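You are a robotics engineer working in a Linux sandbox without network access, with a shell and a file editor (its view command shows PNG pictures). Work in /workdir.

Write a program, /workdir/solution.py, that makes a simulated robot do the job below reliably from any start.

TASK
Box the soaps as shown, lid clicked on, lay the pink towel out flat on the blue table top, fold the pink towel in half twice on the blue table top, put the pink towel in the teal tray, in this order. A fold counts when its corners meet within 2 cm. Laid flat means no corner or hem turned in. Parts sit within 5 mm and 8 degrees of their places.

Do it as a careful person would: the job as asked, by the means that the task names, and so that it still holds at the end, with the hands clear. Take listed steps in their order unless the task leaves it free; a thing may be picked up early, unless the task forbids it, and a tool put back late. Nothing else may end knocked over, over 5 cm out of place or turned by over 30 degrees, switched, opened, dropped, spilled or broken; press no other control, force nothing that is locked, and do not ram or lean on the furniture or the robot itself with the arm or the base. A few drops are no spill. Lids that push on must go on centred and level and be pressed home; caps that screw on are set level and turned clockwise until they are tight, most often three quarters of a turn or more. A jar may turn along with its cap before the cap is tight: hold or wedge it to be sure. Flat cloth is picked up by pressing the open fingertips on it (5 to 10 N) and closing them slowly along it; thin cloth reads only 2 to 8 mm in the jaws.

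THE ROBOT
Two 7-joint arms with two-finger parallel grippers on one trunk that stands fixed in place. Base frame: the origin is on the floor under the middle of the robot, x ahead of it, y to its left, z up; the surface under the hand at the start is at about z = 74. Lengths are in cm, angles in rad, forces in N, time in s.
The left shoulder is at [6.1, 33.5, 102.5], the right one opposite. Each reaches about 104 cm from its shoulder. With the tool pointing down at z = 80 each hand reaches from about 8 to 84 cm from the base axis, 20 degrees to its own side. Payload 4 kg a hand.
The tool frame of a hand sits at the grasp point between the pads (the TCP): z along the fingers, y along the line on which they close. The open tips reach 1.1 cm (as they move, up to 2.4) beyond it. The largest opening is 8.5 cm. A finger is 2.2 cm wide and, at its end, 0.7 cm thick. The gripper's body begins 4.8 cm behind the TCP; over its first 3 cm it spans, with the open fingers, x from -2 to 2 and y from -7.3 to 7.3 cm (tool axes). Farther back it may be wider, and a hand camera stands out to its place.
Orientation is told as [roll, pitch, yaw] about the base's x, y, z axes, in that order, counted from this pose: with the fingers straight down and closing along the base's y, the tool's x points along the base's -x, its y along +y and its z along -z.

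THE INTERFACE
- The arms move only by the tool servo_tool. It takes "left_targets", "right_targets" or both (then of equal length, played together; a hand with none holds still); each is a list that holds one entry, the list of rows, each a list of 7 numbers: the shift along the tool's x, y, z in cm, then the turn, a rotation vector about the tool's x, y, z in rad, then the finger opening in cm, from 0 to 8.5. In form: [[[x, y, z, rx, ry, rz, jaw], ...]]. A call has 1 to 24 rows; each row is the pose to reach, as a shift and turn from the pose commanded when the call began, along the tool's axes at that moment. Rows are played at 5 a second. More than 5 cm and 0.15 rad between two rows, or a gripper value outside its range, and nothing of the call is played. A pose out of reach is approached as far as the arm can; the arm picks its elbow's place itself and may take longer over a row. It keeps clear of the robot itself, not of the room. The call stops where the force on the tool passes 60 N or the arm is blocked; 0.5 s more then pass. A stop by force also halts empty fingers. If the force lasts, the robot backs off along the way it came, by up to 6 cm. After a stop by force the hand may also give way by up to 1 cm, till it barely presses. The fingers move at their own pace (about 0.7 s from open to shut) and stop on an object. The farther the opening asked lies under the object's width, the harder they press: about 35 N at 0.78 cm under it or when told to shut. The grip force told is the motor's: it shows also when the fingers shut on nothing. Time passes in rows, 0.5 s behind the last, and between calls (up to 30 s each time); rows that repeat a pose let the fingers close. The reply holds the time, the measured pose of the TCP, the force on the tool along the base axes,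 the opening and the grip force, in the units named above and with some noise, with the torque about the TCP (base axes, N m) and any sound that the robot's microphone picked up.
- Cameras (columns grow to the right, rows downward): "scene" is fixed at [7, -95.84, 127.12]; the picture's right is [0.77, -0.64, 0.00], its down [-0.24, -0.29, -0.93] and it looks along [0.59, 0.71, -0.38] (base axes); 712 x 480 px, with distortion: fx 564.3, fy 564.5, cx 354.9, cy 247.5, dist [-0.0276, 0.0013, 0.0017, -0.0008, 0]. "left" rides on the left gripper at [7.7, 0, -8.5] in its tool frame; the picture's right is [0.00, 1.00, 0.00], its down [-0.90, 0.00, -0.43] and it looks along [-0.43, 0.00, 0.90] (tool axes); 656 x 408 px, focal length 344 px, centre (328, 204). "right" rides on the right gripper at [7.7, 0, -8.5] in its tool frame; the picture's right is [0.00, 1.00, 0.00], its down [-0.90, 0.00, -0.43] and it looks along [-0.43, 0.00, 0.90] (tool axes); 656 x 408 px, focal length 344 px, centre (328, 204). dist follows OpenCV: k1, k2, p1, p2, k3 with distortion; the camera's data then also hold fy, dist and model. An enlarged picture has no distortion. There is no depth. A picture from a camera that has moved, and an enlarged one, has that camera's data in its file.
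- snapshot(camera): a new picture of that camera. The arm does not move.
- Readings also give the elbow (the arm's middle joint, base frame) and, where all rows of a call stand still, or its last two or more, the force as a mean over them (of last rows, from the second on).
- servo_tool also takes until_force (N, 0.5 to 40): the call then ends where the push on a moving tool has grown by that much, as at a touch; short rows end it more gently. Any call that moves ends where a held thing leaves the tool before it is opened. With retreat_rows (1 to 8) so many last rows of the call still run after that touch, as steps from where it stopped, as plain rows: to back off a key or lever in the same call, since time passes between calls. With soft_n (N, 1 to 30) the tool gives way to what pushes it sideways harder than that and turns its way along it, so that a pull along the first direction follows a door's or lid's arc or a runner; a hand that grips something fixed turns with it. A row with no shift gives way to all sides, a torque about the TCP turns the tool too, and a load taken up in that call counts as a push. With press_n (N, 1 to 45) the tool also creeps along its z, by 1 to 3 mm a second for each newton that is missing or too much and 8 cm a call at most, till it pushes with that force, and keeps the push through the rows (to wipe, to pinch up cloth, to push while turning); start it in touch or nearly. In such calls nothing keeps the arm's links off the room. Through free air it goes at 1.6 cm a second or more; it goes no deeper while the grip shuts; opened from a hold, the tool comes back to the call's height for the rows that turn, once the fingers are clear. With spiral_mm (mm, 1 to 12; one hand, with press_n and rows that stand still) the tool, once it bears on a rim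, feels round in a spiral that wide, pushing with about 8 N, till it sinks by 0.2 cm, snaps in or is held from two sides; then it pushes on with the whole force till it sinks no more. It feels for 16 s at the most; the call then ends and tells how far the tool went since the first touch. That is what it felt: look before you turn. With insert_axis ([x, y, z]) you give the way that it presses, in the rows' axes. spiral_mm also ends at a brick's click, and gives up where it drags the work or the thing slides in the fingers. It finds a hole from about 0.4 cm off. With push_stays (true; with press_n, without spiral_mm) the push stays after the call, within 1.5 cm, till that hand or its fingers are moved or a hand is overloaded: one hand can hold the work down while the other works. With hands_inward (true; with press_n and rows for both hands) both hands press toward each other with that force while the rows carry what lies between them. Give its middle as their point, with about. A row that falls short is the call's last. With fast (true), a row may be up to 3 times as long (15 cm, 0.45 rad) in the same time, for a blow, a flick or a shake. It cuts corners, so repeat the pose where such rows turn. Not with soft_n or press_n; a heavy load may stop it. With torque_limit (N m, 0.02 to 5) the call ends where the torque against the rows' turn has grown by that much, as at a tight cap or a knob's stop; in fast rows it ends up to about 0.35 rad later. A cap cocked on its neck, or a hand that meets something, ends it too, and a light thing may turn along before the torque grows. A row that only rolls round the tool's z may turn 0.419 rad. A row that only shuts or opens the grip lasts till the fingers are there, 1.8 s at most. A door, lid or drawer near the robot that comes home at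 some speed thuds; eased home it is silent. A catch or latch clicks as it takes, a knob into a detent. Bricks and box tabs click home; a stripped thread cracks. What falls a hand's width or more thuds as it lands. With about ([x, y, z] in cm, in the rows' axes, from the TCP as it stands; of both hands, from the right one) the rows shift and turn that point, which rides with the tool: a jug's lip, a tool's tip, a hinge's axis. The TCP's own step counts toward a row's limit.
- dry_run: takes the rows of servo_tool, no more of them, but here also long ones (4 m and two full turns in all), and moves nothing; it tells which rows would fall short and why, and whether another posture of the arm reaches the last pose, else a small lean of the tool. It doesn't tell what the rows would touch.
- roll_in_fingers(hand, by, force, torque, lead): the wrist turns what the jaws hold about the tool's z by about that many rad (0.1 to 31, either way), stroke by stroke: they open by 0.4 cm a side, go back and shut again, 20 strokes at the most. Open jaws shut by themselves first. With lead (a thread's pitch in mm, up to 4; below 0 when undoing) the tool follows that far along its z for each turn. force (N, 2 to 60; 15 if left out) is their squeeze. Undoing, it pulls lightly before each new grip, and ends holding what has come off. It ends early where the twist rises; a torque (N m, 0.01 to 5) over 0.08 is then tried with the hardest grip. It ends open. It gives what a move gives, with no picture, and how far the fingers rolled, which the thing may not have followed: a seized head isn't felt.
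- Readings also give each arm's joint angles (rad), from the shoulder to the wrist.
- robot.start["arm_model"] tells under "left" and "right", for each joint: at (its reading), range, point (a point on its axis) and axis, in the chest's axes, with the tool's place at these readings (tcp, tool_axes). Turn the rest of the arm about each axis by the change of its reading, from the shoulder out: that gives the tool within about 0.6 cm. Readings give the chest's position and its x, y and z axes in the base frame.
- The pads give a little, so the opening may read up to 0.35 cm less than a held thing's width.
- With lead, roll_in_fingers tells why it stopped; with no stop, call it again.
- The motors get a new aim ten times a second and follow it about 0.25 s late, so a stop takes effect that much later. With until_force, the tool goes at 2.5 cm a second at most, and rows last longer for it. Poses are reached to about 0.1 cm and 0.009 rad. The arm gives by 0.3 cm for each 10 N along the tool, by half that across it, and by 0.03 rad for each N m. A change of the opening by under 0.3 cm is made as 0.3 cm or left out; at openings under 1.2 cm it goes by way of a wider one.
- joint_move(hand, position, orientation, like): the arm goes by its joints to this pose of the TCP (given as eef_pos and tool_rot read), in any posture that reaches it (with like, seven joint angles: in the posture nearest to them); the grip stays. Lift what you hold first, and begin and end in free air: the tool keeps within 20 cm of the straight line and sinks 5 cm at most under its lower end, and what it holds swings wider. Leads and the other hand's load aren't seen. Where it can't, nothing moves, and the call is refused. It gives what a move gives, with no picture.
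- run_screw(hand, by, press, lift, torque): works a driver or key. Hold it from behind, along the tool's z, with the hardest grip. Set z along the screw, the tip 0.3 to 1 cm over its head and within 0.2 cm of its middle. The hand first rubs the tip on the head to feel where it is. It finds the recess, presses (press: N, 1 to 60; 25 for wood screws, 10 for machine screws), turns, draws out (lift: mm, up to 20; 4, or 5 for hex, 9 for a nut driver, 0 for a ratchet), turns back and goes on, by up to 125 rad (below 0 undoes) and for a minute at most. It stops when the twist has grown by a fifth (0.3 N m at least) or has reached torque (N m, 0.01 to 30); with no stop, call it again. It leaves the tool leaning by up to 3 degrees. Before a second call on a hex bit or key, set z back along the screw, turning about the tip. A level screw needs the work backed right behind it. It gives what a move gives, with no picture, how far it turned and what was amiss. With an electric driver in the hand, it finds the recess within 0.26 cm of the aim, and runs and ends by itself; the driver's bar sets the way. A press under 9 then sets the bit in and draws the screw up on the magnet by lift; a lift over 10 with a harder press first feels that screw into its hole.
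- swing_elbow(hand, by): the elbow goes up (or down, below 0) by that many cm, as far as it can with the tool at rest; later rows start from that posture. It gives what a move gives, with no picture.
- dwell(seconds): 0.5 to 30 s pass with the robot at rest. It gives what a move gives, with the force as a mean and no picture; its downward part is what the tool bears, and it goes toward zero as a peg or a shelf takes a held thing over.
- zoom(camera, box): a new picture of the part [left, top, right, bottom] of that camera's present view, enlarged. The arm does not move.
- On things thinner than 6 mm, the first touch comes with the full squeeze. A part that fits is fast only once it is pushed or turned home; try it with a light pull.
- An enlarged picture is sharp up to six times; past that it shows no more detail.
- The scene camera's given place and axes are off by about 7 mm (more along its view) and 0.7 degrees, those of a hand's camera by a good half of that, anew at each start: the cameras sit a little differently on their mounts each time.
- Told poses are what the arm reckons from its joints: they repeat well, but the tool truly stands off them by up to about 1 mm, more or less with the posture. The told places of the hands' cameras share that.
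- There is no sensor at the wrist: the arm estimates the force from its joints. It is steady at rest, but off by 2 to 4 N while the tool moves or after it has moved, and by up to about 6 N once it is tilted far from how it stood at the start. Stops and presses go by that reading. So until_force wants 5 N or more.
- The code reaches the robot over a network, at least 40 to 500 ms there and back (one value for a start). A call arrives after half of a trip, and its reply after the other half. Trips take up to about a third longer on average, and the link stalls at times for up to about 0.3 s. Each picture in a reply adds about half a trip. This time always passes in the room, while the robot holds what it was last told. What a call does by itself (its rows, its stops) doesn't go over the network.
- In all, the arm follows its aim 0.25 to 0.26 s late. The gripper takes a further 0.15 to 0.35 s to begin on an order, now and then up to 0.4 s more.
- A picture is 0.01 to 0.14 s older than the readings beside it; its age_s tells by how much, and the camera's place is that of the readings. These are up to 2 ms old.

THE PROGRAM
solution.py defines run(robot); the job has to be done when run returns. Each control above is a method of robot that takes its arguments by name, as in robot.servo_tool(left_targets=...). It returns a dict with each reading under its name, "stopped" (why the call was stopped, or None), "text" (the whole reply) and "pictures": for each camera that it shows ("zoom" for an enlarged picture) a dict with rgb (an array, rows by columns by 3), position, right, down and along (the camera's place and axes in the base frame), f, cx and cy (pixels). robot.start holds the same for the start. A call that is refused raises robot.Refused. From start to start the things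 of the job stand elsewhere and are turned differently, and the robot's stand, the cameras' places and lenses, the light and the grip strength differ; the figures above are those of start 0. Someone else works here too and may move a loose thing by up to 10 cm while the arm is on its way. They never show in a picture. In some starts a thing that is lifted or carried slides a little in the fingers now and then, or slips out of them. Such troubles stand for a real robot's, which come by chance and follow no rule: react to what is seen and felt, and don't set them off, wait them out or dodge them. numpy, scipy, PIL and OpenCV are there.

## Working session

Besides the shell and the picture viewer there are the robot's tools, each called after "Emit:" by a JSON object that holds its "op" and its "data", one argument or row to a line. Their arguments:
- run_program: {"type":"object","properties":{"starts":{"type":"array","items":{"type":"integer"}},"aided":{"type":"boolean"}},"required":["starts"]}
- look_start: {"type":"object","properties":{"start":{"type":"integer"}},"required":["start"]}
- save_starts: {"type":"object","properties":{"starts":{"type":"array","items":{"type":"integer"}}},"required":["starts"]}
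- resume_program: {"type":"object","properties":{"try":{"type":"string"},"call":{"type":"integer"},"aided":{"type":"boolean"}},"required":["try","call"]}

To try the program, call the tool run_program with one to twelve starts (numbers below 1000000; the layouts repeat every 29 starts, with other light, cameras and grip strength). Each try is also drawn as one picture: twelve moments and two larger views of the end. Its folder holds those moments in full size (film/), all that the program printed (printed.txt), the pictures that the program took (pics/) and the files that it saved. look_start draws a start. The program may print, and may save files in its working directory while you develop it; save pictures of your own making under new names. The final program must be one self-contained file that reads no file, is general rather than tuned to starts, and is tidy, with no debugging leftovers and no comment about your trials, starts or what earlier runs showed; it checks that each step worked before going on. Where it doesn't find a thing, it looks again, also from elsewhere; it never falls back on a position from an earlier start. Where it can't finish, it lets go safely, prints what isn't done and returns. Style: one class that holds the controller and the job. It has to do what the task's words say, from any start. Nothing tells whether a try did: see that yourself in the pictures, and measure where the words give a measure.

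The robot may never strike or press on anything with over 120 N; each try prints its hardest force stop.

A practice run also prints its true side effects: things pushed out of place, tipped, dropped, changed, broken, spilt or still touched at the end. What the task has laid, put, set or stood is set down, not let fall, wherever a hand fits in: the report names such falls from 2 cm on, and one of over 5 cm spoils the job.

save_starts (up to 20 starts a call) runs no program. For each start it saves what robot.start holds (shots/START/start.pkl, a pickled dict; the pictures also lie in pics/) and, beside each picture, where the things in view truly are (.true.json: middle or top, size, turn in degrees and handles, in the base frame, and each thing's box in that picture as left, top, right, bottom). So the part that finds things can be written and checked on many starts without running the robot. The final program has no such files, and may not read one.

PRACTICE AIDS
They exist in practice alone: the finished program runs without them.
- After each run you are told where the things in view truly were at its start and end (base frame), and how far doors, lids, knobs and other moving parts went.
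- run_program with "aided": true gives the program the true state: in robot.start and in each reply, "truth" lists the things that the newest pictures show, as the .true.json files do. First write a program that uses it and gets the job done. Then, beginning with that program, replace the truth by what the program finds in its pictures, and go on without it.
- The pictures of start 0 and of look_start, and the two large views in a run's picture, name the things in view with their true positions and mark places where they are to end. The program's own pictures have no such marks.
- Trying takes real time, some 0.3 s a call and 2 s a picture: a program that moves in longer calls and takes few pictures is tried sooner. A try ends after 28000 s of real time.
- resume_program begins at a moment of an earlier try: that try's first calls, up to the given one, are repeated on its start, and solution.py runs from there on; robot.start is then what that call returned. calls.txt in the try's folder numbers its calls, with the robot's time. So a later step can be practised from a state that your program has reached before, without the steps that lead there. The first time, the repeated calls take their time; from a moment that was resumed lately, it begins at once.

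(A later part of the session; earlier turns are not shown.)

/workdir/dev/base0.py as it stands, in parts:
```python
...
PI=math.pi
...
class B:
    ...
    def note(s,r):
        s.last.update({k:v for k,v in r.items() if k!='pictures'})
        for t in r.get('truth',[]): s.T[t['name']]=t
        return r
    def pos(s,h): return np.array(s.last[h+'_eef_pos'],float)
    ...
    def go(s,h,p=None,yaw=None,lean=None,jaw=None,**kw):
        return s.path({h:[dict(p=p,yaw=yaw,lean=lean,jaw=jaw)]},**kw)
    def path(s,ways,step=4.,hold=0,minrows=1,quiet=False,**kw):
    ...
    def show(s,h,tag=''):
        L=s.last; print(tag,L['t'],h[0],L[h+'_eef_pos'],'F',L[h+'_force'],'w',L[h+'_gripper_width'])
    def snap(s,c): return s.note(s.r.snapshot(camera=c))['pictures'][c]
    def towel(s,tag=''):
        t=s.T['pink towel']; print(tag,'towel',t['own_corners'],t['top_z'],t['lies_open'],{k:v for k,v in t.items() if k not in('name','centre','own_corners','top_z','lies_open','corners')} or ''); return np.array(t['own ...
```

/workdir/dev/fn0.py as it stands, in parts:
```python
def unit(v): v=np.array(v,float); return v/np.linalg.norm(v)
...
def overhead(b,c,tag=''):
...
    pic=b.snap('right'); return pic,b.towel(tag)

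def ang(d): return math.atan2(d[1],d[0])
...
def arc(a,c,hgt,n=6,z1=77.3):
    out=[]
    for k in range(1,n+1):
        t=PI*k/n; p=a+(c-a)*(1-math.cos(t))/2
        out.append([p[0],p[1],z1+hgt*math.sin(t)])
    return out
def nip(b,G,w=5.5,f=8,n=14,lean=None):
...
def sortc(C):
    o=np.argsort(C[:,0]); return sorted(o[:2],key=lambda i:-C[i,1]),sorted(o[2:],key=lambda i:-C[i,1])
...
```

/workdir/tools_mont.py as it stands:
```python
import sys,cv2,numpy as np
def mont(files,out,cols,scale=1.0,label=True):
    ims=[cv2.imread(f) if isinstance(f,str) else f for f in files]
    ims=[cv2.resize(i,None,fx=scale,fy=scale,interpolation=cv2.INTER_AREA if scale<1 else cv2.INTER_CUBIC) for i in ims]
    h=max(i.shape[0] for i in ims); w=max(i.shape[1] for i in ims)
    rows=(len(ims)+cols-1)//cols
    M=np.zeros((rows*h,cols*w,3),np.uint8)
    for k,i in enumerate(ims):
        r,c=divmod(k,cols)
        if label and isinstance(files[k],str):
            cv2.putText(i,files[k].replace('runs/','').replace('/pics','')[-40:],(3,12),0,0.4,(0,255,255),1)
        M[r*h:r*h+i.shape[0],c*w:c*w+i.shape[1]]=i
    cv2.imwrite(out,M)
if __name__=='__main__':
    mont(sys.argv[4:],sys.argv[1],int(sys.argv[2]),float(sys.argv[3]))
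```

View /workdir/tmp/m.png

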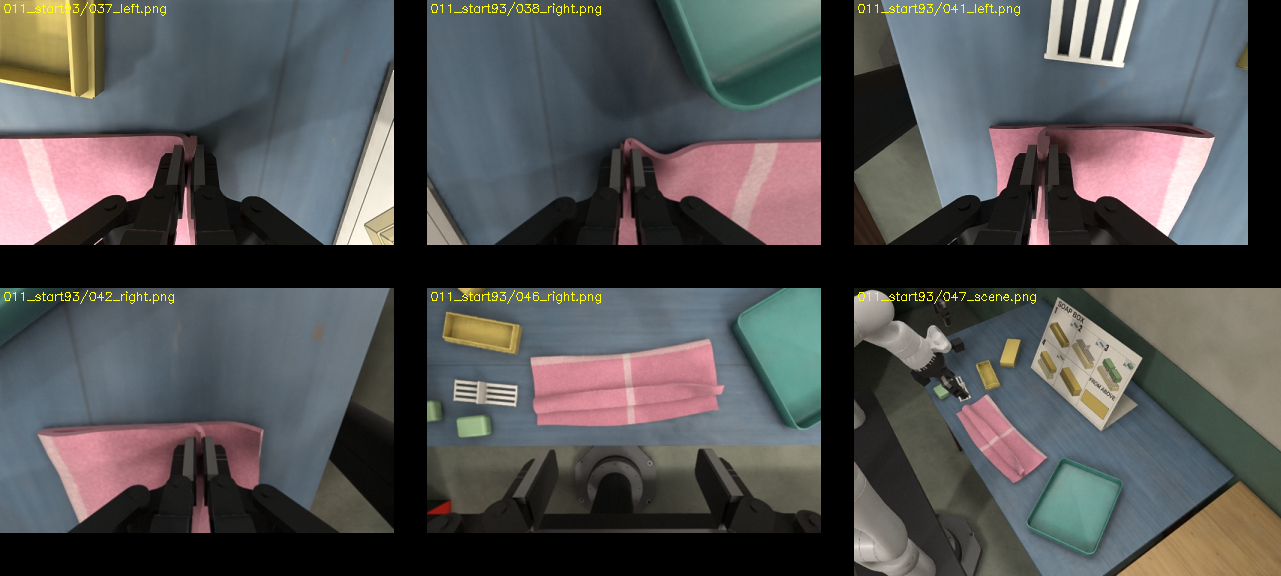

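```bash
cd /workdir
cat dev/base0.py dev/fn0.py > solution.py; cat >> solution.py <<'E'
def run(robot):
    import os,re
    v=int(re.search(r'runs/(\d+)',os.getcwd()).group(1))-12
    b=B(robot); t0=time.time(); b.snap('right'); C=b.towel('start')
    b.go('right',[50,-28,95],PI/2,(0,0))
    nearc,farc=sortc(C); G={};E={};HS=(('left',1),('right',-1))
    if v==0:
        for k,(h,s) in enumerate(HS):
            u=unit([-1,-s]); G[h]=(C[farc[k]][:2]+u*1.9,ang(u)); E[h]=C[nearc[k]][:2]+np.array([1,-s])*1.35
        b.path({h:[dict(p=[*p,84],yaw=yaw,lean=(0,0),jaw=5.5),dict(p=[*p,77.2])] for h,(p,yaw) in G.items()})
        b.path({h:[{}] for h in G},minrows=5,press_n=8); b.path({h:[dict(jaw=0)] for h in G},minrows=14,hold=2,press_n=8)
        b.snap('left'); b.towel('held')
        b.path({h:[dict(p=p,yaw=G[h][1]+s*PI/2*(k+1)/6) for k,p in enumerate(arc(b.pos(h)[:2],E[h],9,z1=77.6))] for h,s in HS},step=2); b.snap('left'); b.towel('over')
        b.path({h:[dict(jaw=4.)] for h in G},minrows=3)
    if v in(1,2):
        d=2.3 if v==1 else 4.5; w=4.5 if v==1 else 5.5
        for k,(h,s) in enumerate(HS):
            u=unit((C[nearc[k]]-C[farc[k]])[:2]); t=np.array([-u[1],u[0]])*s
            G[h]=(C[farc[k]][:2]+u*d+t*1.5,u,ang(t)); E[h]=C[nearc[k]][:2]-u*d+t*1.5
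        if v==1:
            ln=0.1
            b.path({h:[dict(p=[*(A-u*w/2),84],yaw=yaw,lean=u*ln,jaw=w),dict(p=[*(A-u*w/2),77.3])] for h,(A,u,yaw) in G.items()})
            b.path({h:[{}] for h in G},minrows=6,press_n=8)
            b.path({h:[dict(p=[*(A-u*0.45),b.pos(h)[2]+0.1],jaw=0)] for h,(A,u,yaw) in G.items()},minrows=14,hold=2,press_n=8)
            for h in G: b.show(h)
        else: nip(b,G)
        b.snap('left'); b.towel('held')
        b.path({h:[dict(p=p,lean=(0,0)) for p in arc(b.pos(h)[:2],E[h],9,z1=77.6)] for h in G},step=2); b.snap('left'); b.towel('over')
        b.path({h:[dict(jaw=3.5)] for h in G},minrows=3)
        if v==2:
            b.snap('left'); b.towel('open')
            b.path({h:[dict(p=b.pos(h)+[-3,0,0.6]),dict(p=b.pos(h)+[-7,0,0.6])] for h in G},step=1)
    if v==3:
        for k,(h,s) in enumerate(HS):
            u=unit((C[nearc[k]]-C[farc[k]])[:2]); t=np.array([-u[1],u[0]])*s
            G[h]=((C[farc[k]]+C[nearc[k]])[:2]/2+t*1.8,ang(t))
        b.path({h:[dict(p=[*p,84],yaw=yaw,lean=(0,0),jaw=5.5),dict(p=[*p,77.4])] for h,(p,yaw) in G.items()})
        b.path({h:[{}] for h in G},minrows=5,press_n=8); b.path({h:[dict(jaw=0)] for h in G},minrows=14,hold=2,press_n=8)
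        b.path({h:[dict(p=[*p,93])] for h,(p,yaw) in G.items()}); b.snap('left'); b.towel('held')
        b.path({h:[dict(p=[x,p[1],z]) for x,z in((36,93),(44,84),(52,79),(56,77.6))] for h,(p,yaw) in G.items()},step=2); b.snap('left'); b.towel('over')
        b.path({h:[dict(jaw=5.)] for h in G},minrows=3)
    pic,C=overhead(b,C.mean(0)-[3,0,0],'fold1'); b.note(robot.zoom(camera='scene',box=[150,140,390,320]))
    print(time.time()-t0)
E
```

```text
(no output)
```

Emit:
{"op": "resume_program", "data": {
  "try": "009_start93",
  "call": 21,
  "aided": true
}}

```text
start 93: the program ran to its end; ended at 83 s after 12 calls; force stops 0; side effects: none; picture: runs/012_start93/film.png
truly, at the start (base frame, cm): soap dish middle [57.6, 24.1, 75.1], turned -101.0 degrees; drain grid middle [45.4, 24.2, 75.4], turned -96.0 degrees; green soap middle [41.5, 36.2, 75.2], turned 97.0 degrees; green soap middle [38.6, 26.1, 75.2], turned 96.0 degrees; soap dish lid middle [71.3, 29.7, 75.4], turned -132.0 degrees; pink towel middle [57.8, -6.4, 76.2], its own corners [[67.4, -3.8, 74.5], [61.8, -15.5, 74.3], [61.1, -20.6, 74.5], [54.7, 5.4, 76.2]], 30% lying open; blue table top top [69.2, -3.0, 74.0], turned -90.0 degrees; towel tray top [54.0, -41.7, 74.4], turned -60.0 degrees
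truly, at the end (base frame, cm): soap dish middle [57.6, 24.1, 75.1], turned -101.0 degrees; drain grid middle [45.4, 24.2, 75.4], turned -96.0 degrees; green soap middle [38.6, 26.1, 75.2], turned 96.0 degrees; soap dish lid middle [71.3, 29.7, 75.4], turned -132.0 degrees; pink towel middle [44.1, -4.8, 75.1], its own corners [[39.9, 13.4, 74.3], [40.5, -23.1, 74.5], [42.0, -23.3, 75.2], [40.8, 13.0, 75.7]], 39% lying open; blue table top top [69.2, -3.0, 74.0], turned -90.0 degrees; towel tray top [54.0, -41.7, 74.4], turned -60.0 degrees
```

Emit:
{"op": "resume_program", "data": {
  "try": "009_start93",
  "call": 21,
  "aided": true
}}

```text
start 93: the program ran to its end; ended at 85 s after 12 calls; force stops 0; side effects: none; picture: runs/013_start93/film.png
truly, at the start (base frame, cm): soap dish middle [57.6, 24.1, 75.1], turned -101.0 degrees; drain grid middle [45.4, 24.2, 75.4], turned -96.0 degrees; green soap middle [41.5, 36.2, 75.2], turned 97.0 degrees; green soap middle [38.6, 26.1, 75.2], turned 96.0 degrees; soap dish lid middle [71.3, 29.7, 75.4], turned -132.0 degrees; pink towel middle [57.8, -6.4, 76.2], its own corners [[67.4, -3.8, 74.5], [61.8, -15.5, 74.3], [61.1, -20.6, 74.5], [54.7, 5.4, 76.2]], 30% lying open; blue table top top [69.2, -3.0, 74.0], turned -90.0 degrees; towel tray top [54.0, -41.7, 74.4], turned -60.0 degrees
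truly, at the end (base frame, cm): soap dish middle [57.6, 24.1, 75.1], turned -101.0 degrees; drain grid middle [45.4, 24.2, 75.4], turned -96.0 degrees; green soap middle [41.5, 36.2, 75.2], turned 97.0 degrees; green soap middle [38.6, 26.1, 75.2], turned 96.0 degrees; soap dish lid middle [71.3, 29.7, 75.4], turned -132.0 degrees; pink towel middle [46.4, -4.8, 74.6], its own corners [[38.5, 13.7, 74.3], [40.7, -23.9, 74.9], [41.1, -23.6, 75.3], [39.2, 13.5, 75.1]], 52% lying open; blue table top top [69.2, -3.0, 74.0], turned -90.0 degrees; towel tray top [54.0, -41.7, 74.4], turned -60.0 degrees
```

Emit:
{"op": "resume_program", "data": {
  "try": "009_start93",
  "call": 21,
  "aided": true
}}

```text
start 93: the program ran to its end; ended at 86 s after 14 calls; force stops 0; side effects: none; picture: runs/014_start93/film.png
truly, at the start (base frame, cm): soap dish middle [57.6, 24.1, 75.1], turned -101.0 degrees; drain grid middle [45.4, 24.2, 75.4], turned -96.0 degrees; green soap middle [41.5, 36.2, 75.2], turned 97.0 degrees; green soap middle [38.6, 26.1, 75.2], turned 96.0 degrees; soap dish lid middle [71.3, 29.7, 75.4], turned -132.0 degrees; pink towel middle [57.8, -6.4, 76.2], its own corners [[67.4, -3.8, 74.5], [61.8, -15.5, 74.3], [61.1, -20.6, 74.5], [54.7, 5.4, 76.2]], 30% lying open; blue table top top [69.2, -3.0, 74.0], turned -90.0 degrees; towel tray top [54.0, -41.7, 74.4], turned -60.0 degrees
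truly, at the end (base frame, cm): soap dish middle [57.6, 24.1, 75.1], turned -101.0 degrees; drain grid middle [45.4, 24.2, 75.4], turned -96.0 degrees; green soap middle [41.5, 36.2, 75.2], turned 97.0 degrees; green soap middle [38.6, 26.1, 75.2], turned 96.0 degrees; soap dish lid middle [71.3, 29.7, 75.4], turned -132.0 degrees; pink towel middle [46.0, -4.8, 74.6], its own corners [[38.5, 13.5, 74.3], [39.6, -23.3, 74.8], [39.6, -23.7, 75.5], [38.7, 13.3, 75.8]], 51% lying open; blue table top top [69.2, -3.0, 74.0], turned -90.0 degrees; towel tray top [54.0, -41.7, 74.4], turned -60.0 degrees
```

Emit:
{"op": "resume_program", "data": {
  "try": "009_start93",
  "call": 21,
  "aided": true
}}

```text
start 93: the program ran to its end; ended at 82 s after 13 calls; force stops 0; side effects: none; picture: runs/015_start93/film.png
truly, at the start (base frame, cm): soap dish middle [57.6, 24.1, 75.1], turned -101.0 degrees; drain grid middle [45.4, 24.2, 75.4], turned -96.0 degrees; green soap middle [41.5, 36.2, 75.2], turned 97.0 degrees; green soap middle [38.6, 26.1, 75.2], turned 96.0 degrees; soap dish lid middle [71.3, 29.7, 75.4], turned -132.0 degrees; pink towel middle [57.8, -6.4, 76.2], its own corners [[67.4, -3.8, 74.5], [61.8, -15.5, 74.3], [61.1, -20.6, 74.5], [54.7, 5.4, 76.2]], 30% lying open; blue table top top [69.2, -3.0, 74.0], turned -90.0 degrees; towel tray top [54.0, -41.7, 74.4], turned -60.0 degrees
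truly, at the end (base frame, cm): soap dish middle [57.6, 24.1, 75.1], turned -101.0 degrees; drain grid middle [45.4, 24.2, 75.4], turned -96.0 degrees; green soap middle [41.5, 36.2, 75.2], turned 97.0 degrees; green soap middle [38.6, 26.1, 75.2], turned 96.0 degrees; soap dish lid middle [71.3, 29.7, 75.4], turned -132.0 degrees; pink towel middle [49.7, -4.8, 74.7], its own corners [[43.0, 14.1, 74.8], [42.8, -23.2, 75.7], [43.9, -23.5, 74.3], [44.5, 13.7, 74.3]], 51% lying open; blue table top top [69.2, -3.0, 74.0], turned -90.0 degrees; towel tray top [54.0, -41.7, 74.4], turned -60.0 degrees
```

```bash
cd /workdir; F=""; for D in $(ls runs | tail -4); do echo $D; grep -v '^start\|pressed' runs/$D/log.txt | cut -c1-200; F="$F $(ls runs/$D/pics/*.png | tail -4)"; done; python3 tools_mont.py tmp/m.png 4 0.55 $F
```

```text
012_start93
held towel [[40.3, 14.2, 74.3], [41.0, -23.5, 75.1], [68.1, -22.3, 75.9], [67.9, 13.5, 75.6]] 76.5 0.88 
over towel [[39.9, 13.4, 74.3], [40.7, -23.5, 74.4], [40.2, -23.1, 75.6], [38.4, 13.5, 76.5]] 77.4 0.38 
fold1 towel [[39.9, 13.4, 74.3], [40.5, -23.1, 74.5], [42.0, -23.3, 75.2], [40.8, 13.0, 75.7]] 77.9 0.39 
67.19842910766602
013_start93
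 67.1 l [66.07, 12.48, 77.0] F [1.1, 0.1, 10.1] w 0.41
 67.1 r [65.99, -21.66, 76.65] F [3.5, -1.3, 8.0] w 0.31
held towel [[38.5, 13.7, 74.3], [39.8, -23.8, 75.2], [65.9, -23.0, 75.7], [66.0, 13.8, 75.1]] 76.1 0.97 
over towel [[38.5, 13.6, 74.3], [39.7, -23.8, 75.3], [41.8, -23.6, 76.4], [40.4, 13.7, 75.7]] 76.6 0.52 
fold1 towel [[38.5, 13.7, 74.3], [40.7, -23.9, 74.9], [41.1, -23.6, 75.3], [39.2, 13.5, 75.1]] 76.1 0.52 
89.78104257583618
014_start93
shut 67.0 l [63.73, 12.52, 76.65] F [2.2, 0.1, 6.9] w 0.43
shut 67.0 r [63.75, -21.64, 76.72] F [2.7, -1.1, 6.9] w 0.41
held towel [[38.6, 13.8, 74.3], [39.8, -23.8, 75.2], [63.8, -22.8, 74.4], [63.9, 13.9, 74.7]] 76.4 0.9 
over towel [[38.7, 13.8, 74.3], [40.3, -23.8, 75.3], [44.1, -23.5, 74.8], [42.7, 13.6, 75.2]] 77.2 0.51 
open towel [[40.2, 13.9, 74.3], [41.4, -23.8, 74.9], [45.4, -23.4, 74.8], [44.0, 13.6, 75.3]] 77.2 0.49 
fold1 towel [[38.5, 13.5, 74.3], [39.6, -23.3, 74.8], [39.6, -23.7, 75.5], [38.7, 13.3, 75.8]] 75.8 0.51 
91.3242700099945
015_start93
held towel [[52.5, 14.3, 77.2], [52.3, -23.3, 77.7], [55.1, -23.5, 77.3], [54.9, 13.8, 77.4]] 91.8 0.13 
over towel [[43.1, 14.1, 74.8], [43.3, -23.5, 75.7], [44.4, -23.7, 74.3], [44.7, 13.8, 74.3]] 77.1 0.49 
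fold1 towel [[43.0, 14.1, 74.8], [42.8, -23.2, 75.7], [43.9, -23.5, 74.3], [44.5, 13.7, 74.3]] 77.0 0.51 
66.7602117061615
```

View /workdir/tmp/m.png

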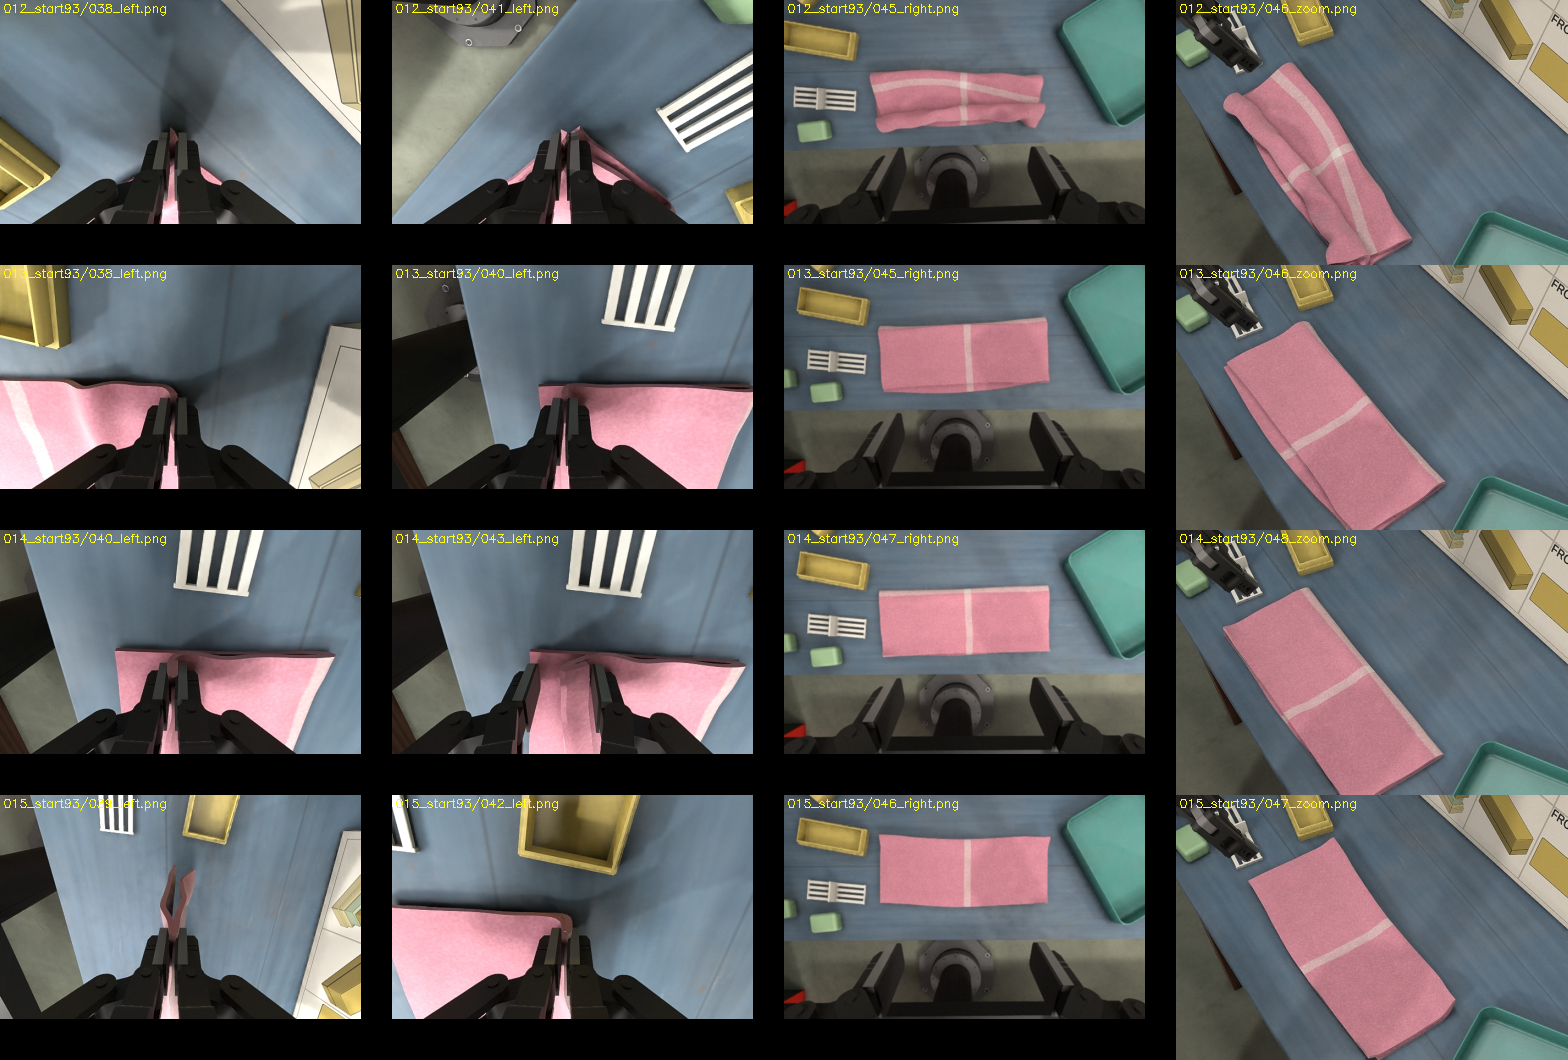

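```bash
cd /workdir
tail -n 3 runs/014_start93/calls.txt
cat >> dev/fn0.py <<'E'
def nip2(b,G,w,ln,f=8,zt=78.):
    b.path({h:[dict(p=[*(A-u*w/2),86],yaw=yaw,lean=u*ln,jaw=w),dict(p=[*(A-u*w/2),zt])] for h,(A,u,yaw) in G.items()})
    b.path({h:[{}] for h in G},minrows=8,press_n=f)
    for h in G: b.show(h,'pressed')
    for j in range(3):
        r=b.path({h:[dict(p=[*(A-u*(0.3+2.2*ln)),b.pos(h)[2]+0.1],jaw=0)] for h,(A,u,yaw) in G.items()},minrows=14 if j==0 else 5,hold=2,press_n=f)
        if not r['stopped']: break
    for h in G: b.show(h,'shut')
E
cat dev/base0.py dev/fn0.py > solution.py; cat >> solution.py <<'E'
def run(robot):
    import os,re
    v=int(re.search(r'runs/(\d+)',os.getcwd()).group(1))-16
    b=B(robot); t0=time.time(); b.snap('right'); C=b.towel('start')
    Lm=(C[0]+C[3])[:2]/2; Rm=(C[1]+C[2])[:2]/2; u=unit(Lm-Rm); t=np.array([u[1],-u[0]]); h='right'
    d,w,ln=[(4.5,6,0.05),(2.8,5,0.18),(4.5,6,0.05),(3.5,5.5,0.12)][v]
    off={'right':7.2} if v<2 else {'right':13,'left':1.8} if v==2 else {'right':5.}
    G={h:(Rm+u*d+t*o,u,PI if (v!=2 or h=='right') else -0.0) for h,o in off.items()}
    if v==2:
        G={'right':(Rm+u*d+t*6.,u,PI)}
        G['right']=(Rm+u*d+t*9.,u,PI); off={'right':9.}
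    nip2(b,G,w,ln); b.snap('right'); b.towel('held')
    b.path({h:[dict(p=p,lean=(0,0)) for p in arc(b.pos(h)[:2],Lm-u*d+t*off[h],12,z1=78.6)] for h in G},step=2); b.snap('right'); b.towel('over')
    b.path({h:[dict(jaw=3.5)] for h in G},minrows=3)
    b.path({h:[dict(p=b.pos(h)+[*u*3,0.8]),dict(p=b.pos(h)+[*u*7,0.8])] for h in G},step=1)
    pic,C=overhead(b,C.mean(0)+[4,8,0],'fold2')
    Lm=C.mean(0)[:2]
    d,w,ln=[(5.5,7,0.1),(3.5,6,0.3),(5.5,7,0.2),(4.5,7,0.25)][v]
    nip2(b,{h:(Lm-u*d+t*6,-u,PI)},w,ln,f=10,zt=79); b.snap('right'); b.towel('held')
    b.go(h,b.pos(h)+[*-u*8,20],lean=(0,0)); b.note(robot.zoom(camera='scene',box=[150,100,390,280])); b.towel('hang')
    T=np.array([54.,-41.7]); a=math.radians(-60+90); e=np.array([math.cos(a),math.sin(a)])
    yaw=ang(e)+PI/2
    b.path({h:[dict(p=[*(T-e*9),98],yaw=yaw),dict(p=[*(T-e*7),92]),dict(p=[*(T+e*0),85]),dict(p=[*(T+e*(9.5-d)),79.3])]},step=2); b.snap('right'); b.towel('in')
    b.go(h,jaw=5,minrows=4); b.go(h,b.pos(h)+[0,0,10])
    b.go(h,[T[0]-8,T[1],102],PI,(0.4,0),8.5); b.snap('right'); b.towel('end')
    print(time.time()-t0)
E
```

```text
33 85.3 s servo_tool
34 85.4 s snapshot
35 85.7 s zoom
```

```bash
cd /workdir; ls; ls runs | tail -5; echo ------; cat solution.py
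```

```text
dev
last.sh
pics
runs
shots
solution.py
start0
tmp
tools_mont.py
v.sh
011_start93
012_start93
013_start93
014_start93
015_start93
------
import math, time, pickle
import numpy as np, cv2
from scipy.spatial.transform import Rotation as Rot
R0=np.diag([-1.,1.,-1.])
PI=math.pi
def rpy(r,p,y): return Rot.from_euler('xyz',[r,p,y]).as_matrix()@R0
def tool(yaw,lean=(0,0)):
    return Rot.from_rotvec([lean[1],-lean[0],0]).as_matrix()@Rot.from_rotvec([0,0,yaw]).as_matrix()@R0
SH={'left':np.array([6.,33.]),'right':np.array([6.,-33.])}
def split(R):
    z=R[:,2]; a=math.acos(np.clip(-z[2],-1,1)); n=np.hypot(z[0],z[1])
    lean=z[:2]/n*a if n>1e-9 else np.zeros(2)
    Y=Rot.from_rotvec([lean[1],-lean[0],0]).as_matrix().T@R@R0
    return math.atan2(Y[1,0],Y[0,0]),lean
def near(a,ref): return (a-ref+PI)%(2*PI)-PI+ref
LOG=open('log.txt','w')
def print(*a): LOG.write(' '.join(map(str,a))+'\n'); LOG.flush()
class B:
    def __init__(s,robot):
        s.r=robot; s.last={}; s.T={}; s.note(robot.start)
        s.jaw={h:(s.last[h+'_gripper_width'] if s.last[h+'_finger_force']<5 else 0) for h in('left','right')}
    def note(s,r):
        s.last.update({k:v for k,v in r.items() if k!='pictures'})
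        for t in r.get('truth',[]): s.T[t['name']]=t
        return r
    def pos(s,h): return np.array(s.last[h+'_eef_pos'],float)
    def rot(s,h): return rpy(*s.last[h+'_tool_rot'])
    def pan(s,h,p): d=np.array(p[:2])-SH[h]; return math.atan2(d[1],d[0])
    def state(s,h):
        yaw,lean=split(s.rot(h)); q7=s.last[h+'_joint angles'][6]*(-1 if h=='left' else 1)
        yaw=near(yaw,s.pan(h,s.pos(h))-PI+q7)
        return np.array([*s.pos(h),yaw,*lean,s.jaw[h]])
    def go(s,h,p=None,yaw=None,lean=None,jaw=None,**kw):
        return s.path({h:[dict(p=p,yaw=yaw,lean=lean,jaw=jaw)]},**kw)
    def path(s,ways,step=4.,hold=0,minrows=1,quiet=False,**kw):
        K={}
        for h,ws in ways.items():
            cur=s.state(h); K[h]=[cur]
            for w in ws:
                c=K[h][-1].copy()
                if w.get('p') is not None: c[:3]=w['p']
                if w.get('yaw') is not None: c[3]=near(w['yaw'],s.pan(h,c)-PI)
                if w.get('lean') is not None: c[4:6]=w['lean']
                if w.get('jaw') is not None: c[6]=w['jaw']
                K[h].append(c)
            s.jaw[h]=K[h][-1][6]
        P={h:[] for h in K}
        for i in range(len(next(iter(K.values())))-1):
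            n=minrows
            for h in K:
                d=K[h][i+1]-K[h][i]
                n=max(n,math.ceil(np.linalg.norm(d[:3])/step),math.ceil((abs(d[3])+np.linalg.norm(d[4:6]))/0.14))
            for h in K:
                P[h]+=[K[h][i]+(K[h][i+1]-K[h][i])*k/n for k in range(1,n+1)]
        for h in P: P[h]+=[P[h][-1]]*hold
        N=len(next(iter(P.values())))
        for i in range(0,N,24):
            a={}
            for h in P:
                R=s.rot(h);p=s.pos(h)
                a[h+'_targets']=[[[*map(float,R.T@(c[:3]-p)),*map(float,Rot.from_matrix(R.T@tool(c[3],c[4:6])).as_rotvec()),float(np.clip(c[6],0,8.5))] for c in P[h][i:i+24]]]
            r=s.note(s.r.servo_tool(**a,**kw))
            extra={k:v for k,v in r.items() if not any(x in k for x in('eef_pos','tool_rot','_force','_torque','width','joint','elbow','chest','truth','pictures','text')) and k!='t' and v is not None}
            extra={k[:40]:str(v)[:110] for k,v in extra.items() if 'mean force' not in k and 'as much as was asked' not in str(v)}
            if extra and not quiet: print('  !',extra)
            if r['stopped'] or any('out of reach' in k for k in r): break
        return r
    def show(s,h,tag=''):
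        L=s.last; print(tag,L['t'],h[0],L[h+'_eef_pos'],'F',L[h+'_force'],'w',L[h+'_gripper_width'])
    def snap(s,c): return s.note(s.r.snapshot(camera=c))['pictures'][c]
    def towel(s,tag=''):
        t=s.T['pink towel']; print(tag,'towel',t['own_corners'],t['top_z'],t['lies_open'],{k:v for k,v in t.items() if k not in('name','centre','own_corners','top_z','lies_open','corners')} or ''); return np.array(t['own_corners'])
def unit(v): v=np.array(v,float); return v/np.linalg.norm(v)
def pink(pic):
    a=pic['rgb'].astype(float); return (a[...,0]>1.15*a[...,1]+5)&(a[...,2]>0.95*a[...,1])
def project(pic,P):
    d=np.array(P,float)-pic['position']; z=d@pic['along']
    return np.stack([pic['cx']+pic['f']*(d@pic['right'])/z,pic['cy']+pic['f']*(d@pic['down'])/z],-1)
def inward(pic,c):
    m=pink(pic); a=np.linspace(0,2*PI,72,endpoint=False); v=np.zeros(2)
    for r in (2,2.5,3):
        D=np.stack([np.cos(a),np.sin(a),0*a],1); uv=np.clip(project(pic,c+D*r).round().astype(int),0,[655,407])
        v+=D[m[uv[:,1],uv[:,0]],:2].sum(0)
    return unit(v)
def pinch(b,goals,w=4.,f=7,lift=3,lean=(0,0)):
    b.path({h:[dict(p=[*p,86],yaw=yaw,lean=lean,jaw=w),dict(p=[*p,78.])] for h,(p,yaw) in goals.items()})
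    for h,(p,yaw) in goals.items():
        b.go(h,[*p,75],until_force=5)
        for k in range(3):
            if not b.go(h,jaw=0,minrows=6,hold=2,press_n=f)['stopped']: break
    b.path({h:[dict(p=b.pos(h)+[0,0,lift])] for h in goals})
    print('widths',[b.last[h+'_gripper_width'] for h in goals])
def two(b,L,R,**kw):
    b.path({'left':L,'right':R},**kw)
def overhead(b,c,tag=''):
    b.path({'left':[dict(p=b.pos('left')+[0,0,8]),dict(p=[50,35,100],yaw=PI,lean=(0,0),jaw=8.5)],'right':[dict(p=b.pos('right')+[0,0,8]),dict(p=[c[0]-11,c[1],106],yaw=PI,lean=(0.4,0),jaw=8.5)]})
    pic=b.snap('right'); return pic,b.towel(tag)

def ang(d): return math.atan2(d[1],d[0])
def spread(b,way):
    C=b.towel(); m=C.mean(0); x0=b.T['blue table top']['top'][0]-34
    pic,C=overhead(b,m-[1,0,0])
    G={}
    b.go('right',[50,-28,95],PI/2,(0,0))
    for h,c in(('left',C[3]),('right',C[2])):
        d=inward(pic,c)
        G[h]=(c[:2]+d*1.5,ang(d))
    pinch(b,G,w=3.5)
    y=-4
    two(b,[dict(p=b.pos('left')+[0,0,10]),dict(p=[x0+16,y+15,111],yaw=-PI/2,lean=(.2,0))],[dict(p=b.pos('right')+[0,0,10]),dict(p=[x0+16,y-15,111],yaw=PI/2,lean=(.2,0))])
    for k in range(6):
        two(b,[dict(p=b.pos('left')+[0,.7,0])],[dict(p=b.pos('right')-[0,.7,0])],hold=2)
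        F=(b.last['left_force'][1]-b.last['right_force'][1])/2
        if F<-2.5: break
    b.snap('scene'); b.towel('hang %.1f %.1f'%(b.pos('left')[1]-b.pos('right')[1],F))
    w=(b.pos('left')[1]-b.pos('right')[1])/2-0.2
    if way=='A':
        W=[(x0+37,110),(x0+37,109),(x0+28,103),(x0+16,90),(x0+8,80),(x0+3.5,76.9)]
        Y=[0,0,0,0.3,0.7,0.78]; N=[.45,.45,.3,.3,.2,0]
    else:
        W=[(x0-3,110),(x0-3,92),(x0+4,86),(x0+14,80),(x0+24,78),(x0+30,76.9)]
        Y=[0,0,0,0,-0.3,-0.5]; N=[0,0,0,0,0,0]
    two(b,[dict(p=[x,y+w,z],yaw=-PI/2+a,lean=(n,0)) for (x,z),a,n in zip(W,Y,N)],[dict(p=[x,y-w,z],yaw=PI/2-a,lean=(n,0)) for (x,z),a,n in zip(W,Y,N)],step=2.5)
    two(b,[dict(jaw=4)],[dict(jaw=4)],minrows=4)
    return overhead(b,[x0+17,y],'flat')
def arc(a,c,hgt,n=6,z1=77.3):
    out=[]
    for k in range(1,n+1):
        t=PI*k/n; p=a+(c-a)*(1-math.cos(t))/2
        out.append([p[0],p[1],z1+hgt*math.sin(t)])
    return out
def nip(b,G,w=5.5,f=8,n=14,lean=None):
    # G: hand -> (anchor point of inner finger, inward unit, yaw)
    b.path({h:[dict(p=[*(A-u*w/2),84],yaw=yaw,lean=(0,0),jaw=w),dict(p=[*(A-u*w/2),78.])] for h,(A,u,yaw) in G.items()})
    b.path({h:[{}] for h in G},minrows=6,press_n=f)
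    for h in G: b.show(h,'pressed')
    for j in range(3):
        r=b.path({h:[dict(p=[*(A-u*0.25),b.pos(h)[2]+0.1],jaw=0)] for h,(A,u,yaw) in G.items()},minrows=n if j==0 else 5,hold=2,press_n=f)
        if not r['stopped']: break
    for h in G: b.show(h,'shut')
def sortc(C):
    o=np.argsort(C[:,0]); return sorted(o[:2],key=lambda i:-C[i,1]),sorted(o[2:],key=lambda i:-C[i,1])
def fold1(b,C,d=4.5,side=1.6,hgt=9,z1=77.6):
    nearc,farc=sortc(C); G={};E={}
    for k,(h,s) in enumerate((('left',1),('right',-1))):
        u=unit((C[nearc[k]]-C[farc[k]])[:2]); v=np.array([-u[1],u[0]])*s
        G[h]=(C[farc[k]][:2]+u*d+v*side,u,ang(v)); E[h]=C[nearc[k]][:2]-u*d+v*side
    nip(b,G); b.snap('left'); b.snap('right'); b.towel('held')
    b.path({h:[dict(p=p) for p in arc(b.pos(h)[:2],E[h],hgt,z1=z1)] for h in G},step=2); b.snap('left'); b.snap('right'); b.towel('over')
    b.path({h:[dict(jaw=5.)] for h in G},minrows=3)
    return overhead(b,C.mean(0)-[3,0,0],'fold1')
def nip2(b,G,w,ln,f=8,zt=78.):
    b.path({h:[dict(p=[*(A-u*w/2),86],yaw=yaw,lean=u*ln,jaw=w),dict(p=[*(A-u*w/2),zt])] for h,(A,u,yaw) in G.items()})
    b.path({h:[{}] for h in G},minrows=8,press_n=f)
    for h in G: b.show(h,'pressed')
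    for j in range(3):
        r=b.path({h:[dict(p=[*(A-u*(0.3+2.2*ln)),b.pos(h)[2]+0.1],jaw=0)] for h,(A,u,yaw) in G.items()},minrows=14 if j==0 else 5,hold=2,press_n=f)
        if not r['stopped']: break
    for h in G: b.show(h,'shut')
def run(robot):
    import os,re
    v=int(re.search(r'runs/(\d+)',os.getcwd()).group(1))-16
    b=B(robot); t0=time.time(); b.snap('right'); C=b.towel('start')
    Lm=(C[0]+C[3])[:2]/2; Rm=(C[1]+C[2])[:2]/2; u=unit(Lm-Rm); t=np.array([u[1],-u[0]]); h='right'
    d,w,ln=[(4.5,6,0.05),(2.8,5,0.18),(4.5,6,0.05),(3.5,5.5,0.12)][v]
    off={'right':7.2} if v<2 else {'right':13,'left':1.8} if v==2 else {'right':5.}
    G={h:(Rm+u*d+t*o,u,PI if (v!=2 or h=='right') else -0.0) for h,o in off.items()}
    if v==2:
        G={'right':(Rm+u*d+t*6.,u,PI)}
        G['right']=(Rm+u*d+t*9.,u,PI); off={'right':9.}
    nip2(b,G,w,ln); b.snap('right'); b.towel('held')
    b.path({h:[dict(p=p,lean=(0,0)) for p in arc(b.pos(h)[:2],Lm-u*d+t*off[h],12,z1=78.6)] for h in G},step=2); b.snap('right'); b.towel('over')
    b.path({h:[dict(jaw=3.5)] for h in G},minrows=3)
    b.path({h:[dict(p=b.pos(h)+[*u*3,0.8]),dict(p=b.pos(h)+[*u*7,0.8])] for h in G},step=1)
    pic,C=overhead(b,C.mean(0)+[4,8,0],'fold2')
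    Lm=C.mean(0)[:2]
    d,w,ln=[(5.5,7,0.1),(3.5,6,0.3),(5.5,7,0.2),(4.5,7,0.25)][v]
    nip2(b,{h:(Lm-u*d+t*6,-u,PI)},w,ln,f=10,zt=79); b.snap('right'); b.towel('held')
    b.go(h,b.pos(h)+[*-u*8,20],lean=(0,0)); b.note(robot.zoom(camera='scene',box=[150,100,390,280])); b.towel('hang')
    T=np.array([54.,-41.7]); a=math.radians(-60+90); e=np.array([math.cos(a),math.sin(a)])
    yaw=ang(e)+PI/2
    b.path({h:[dict(p=[*(T-e*9),98],yaw=yaw),dict(p=[*(T-e*7),92]),dict(p=[*(T+e*0),85]),dict(p=[*(T+e*(9.5-d)),79.3])]},step=2); b.snap('right'); b.towel('in')
    b.go(h,jaw=5,minrows=4); b.go(h,b.pos(h)+[0,0,10])
    b.go(h,[T[0]-8,T[1],102],PI,(0.4,0),8.5); b.snap('right'); b.towel('end')
    print(time.time()-t0)
```

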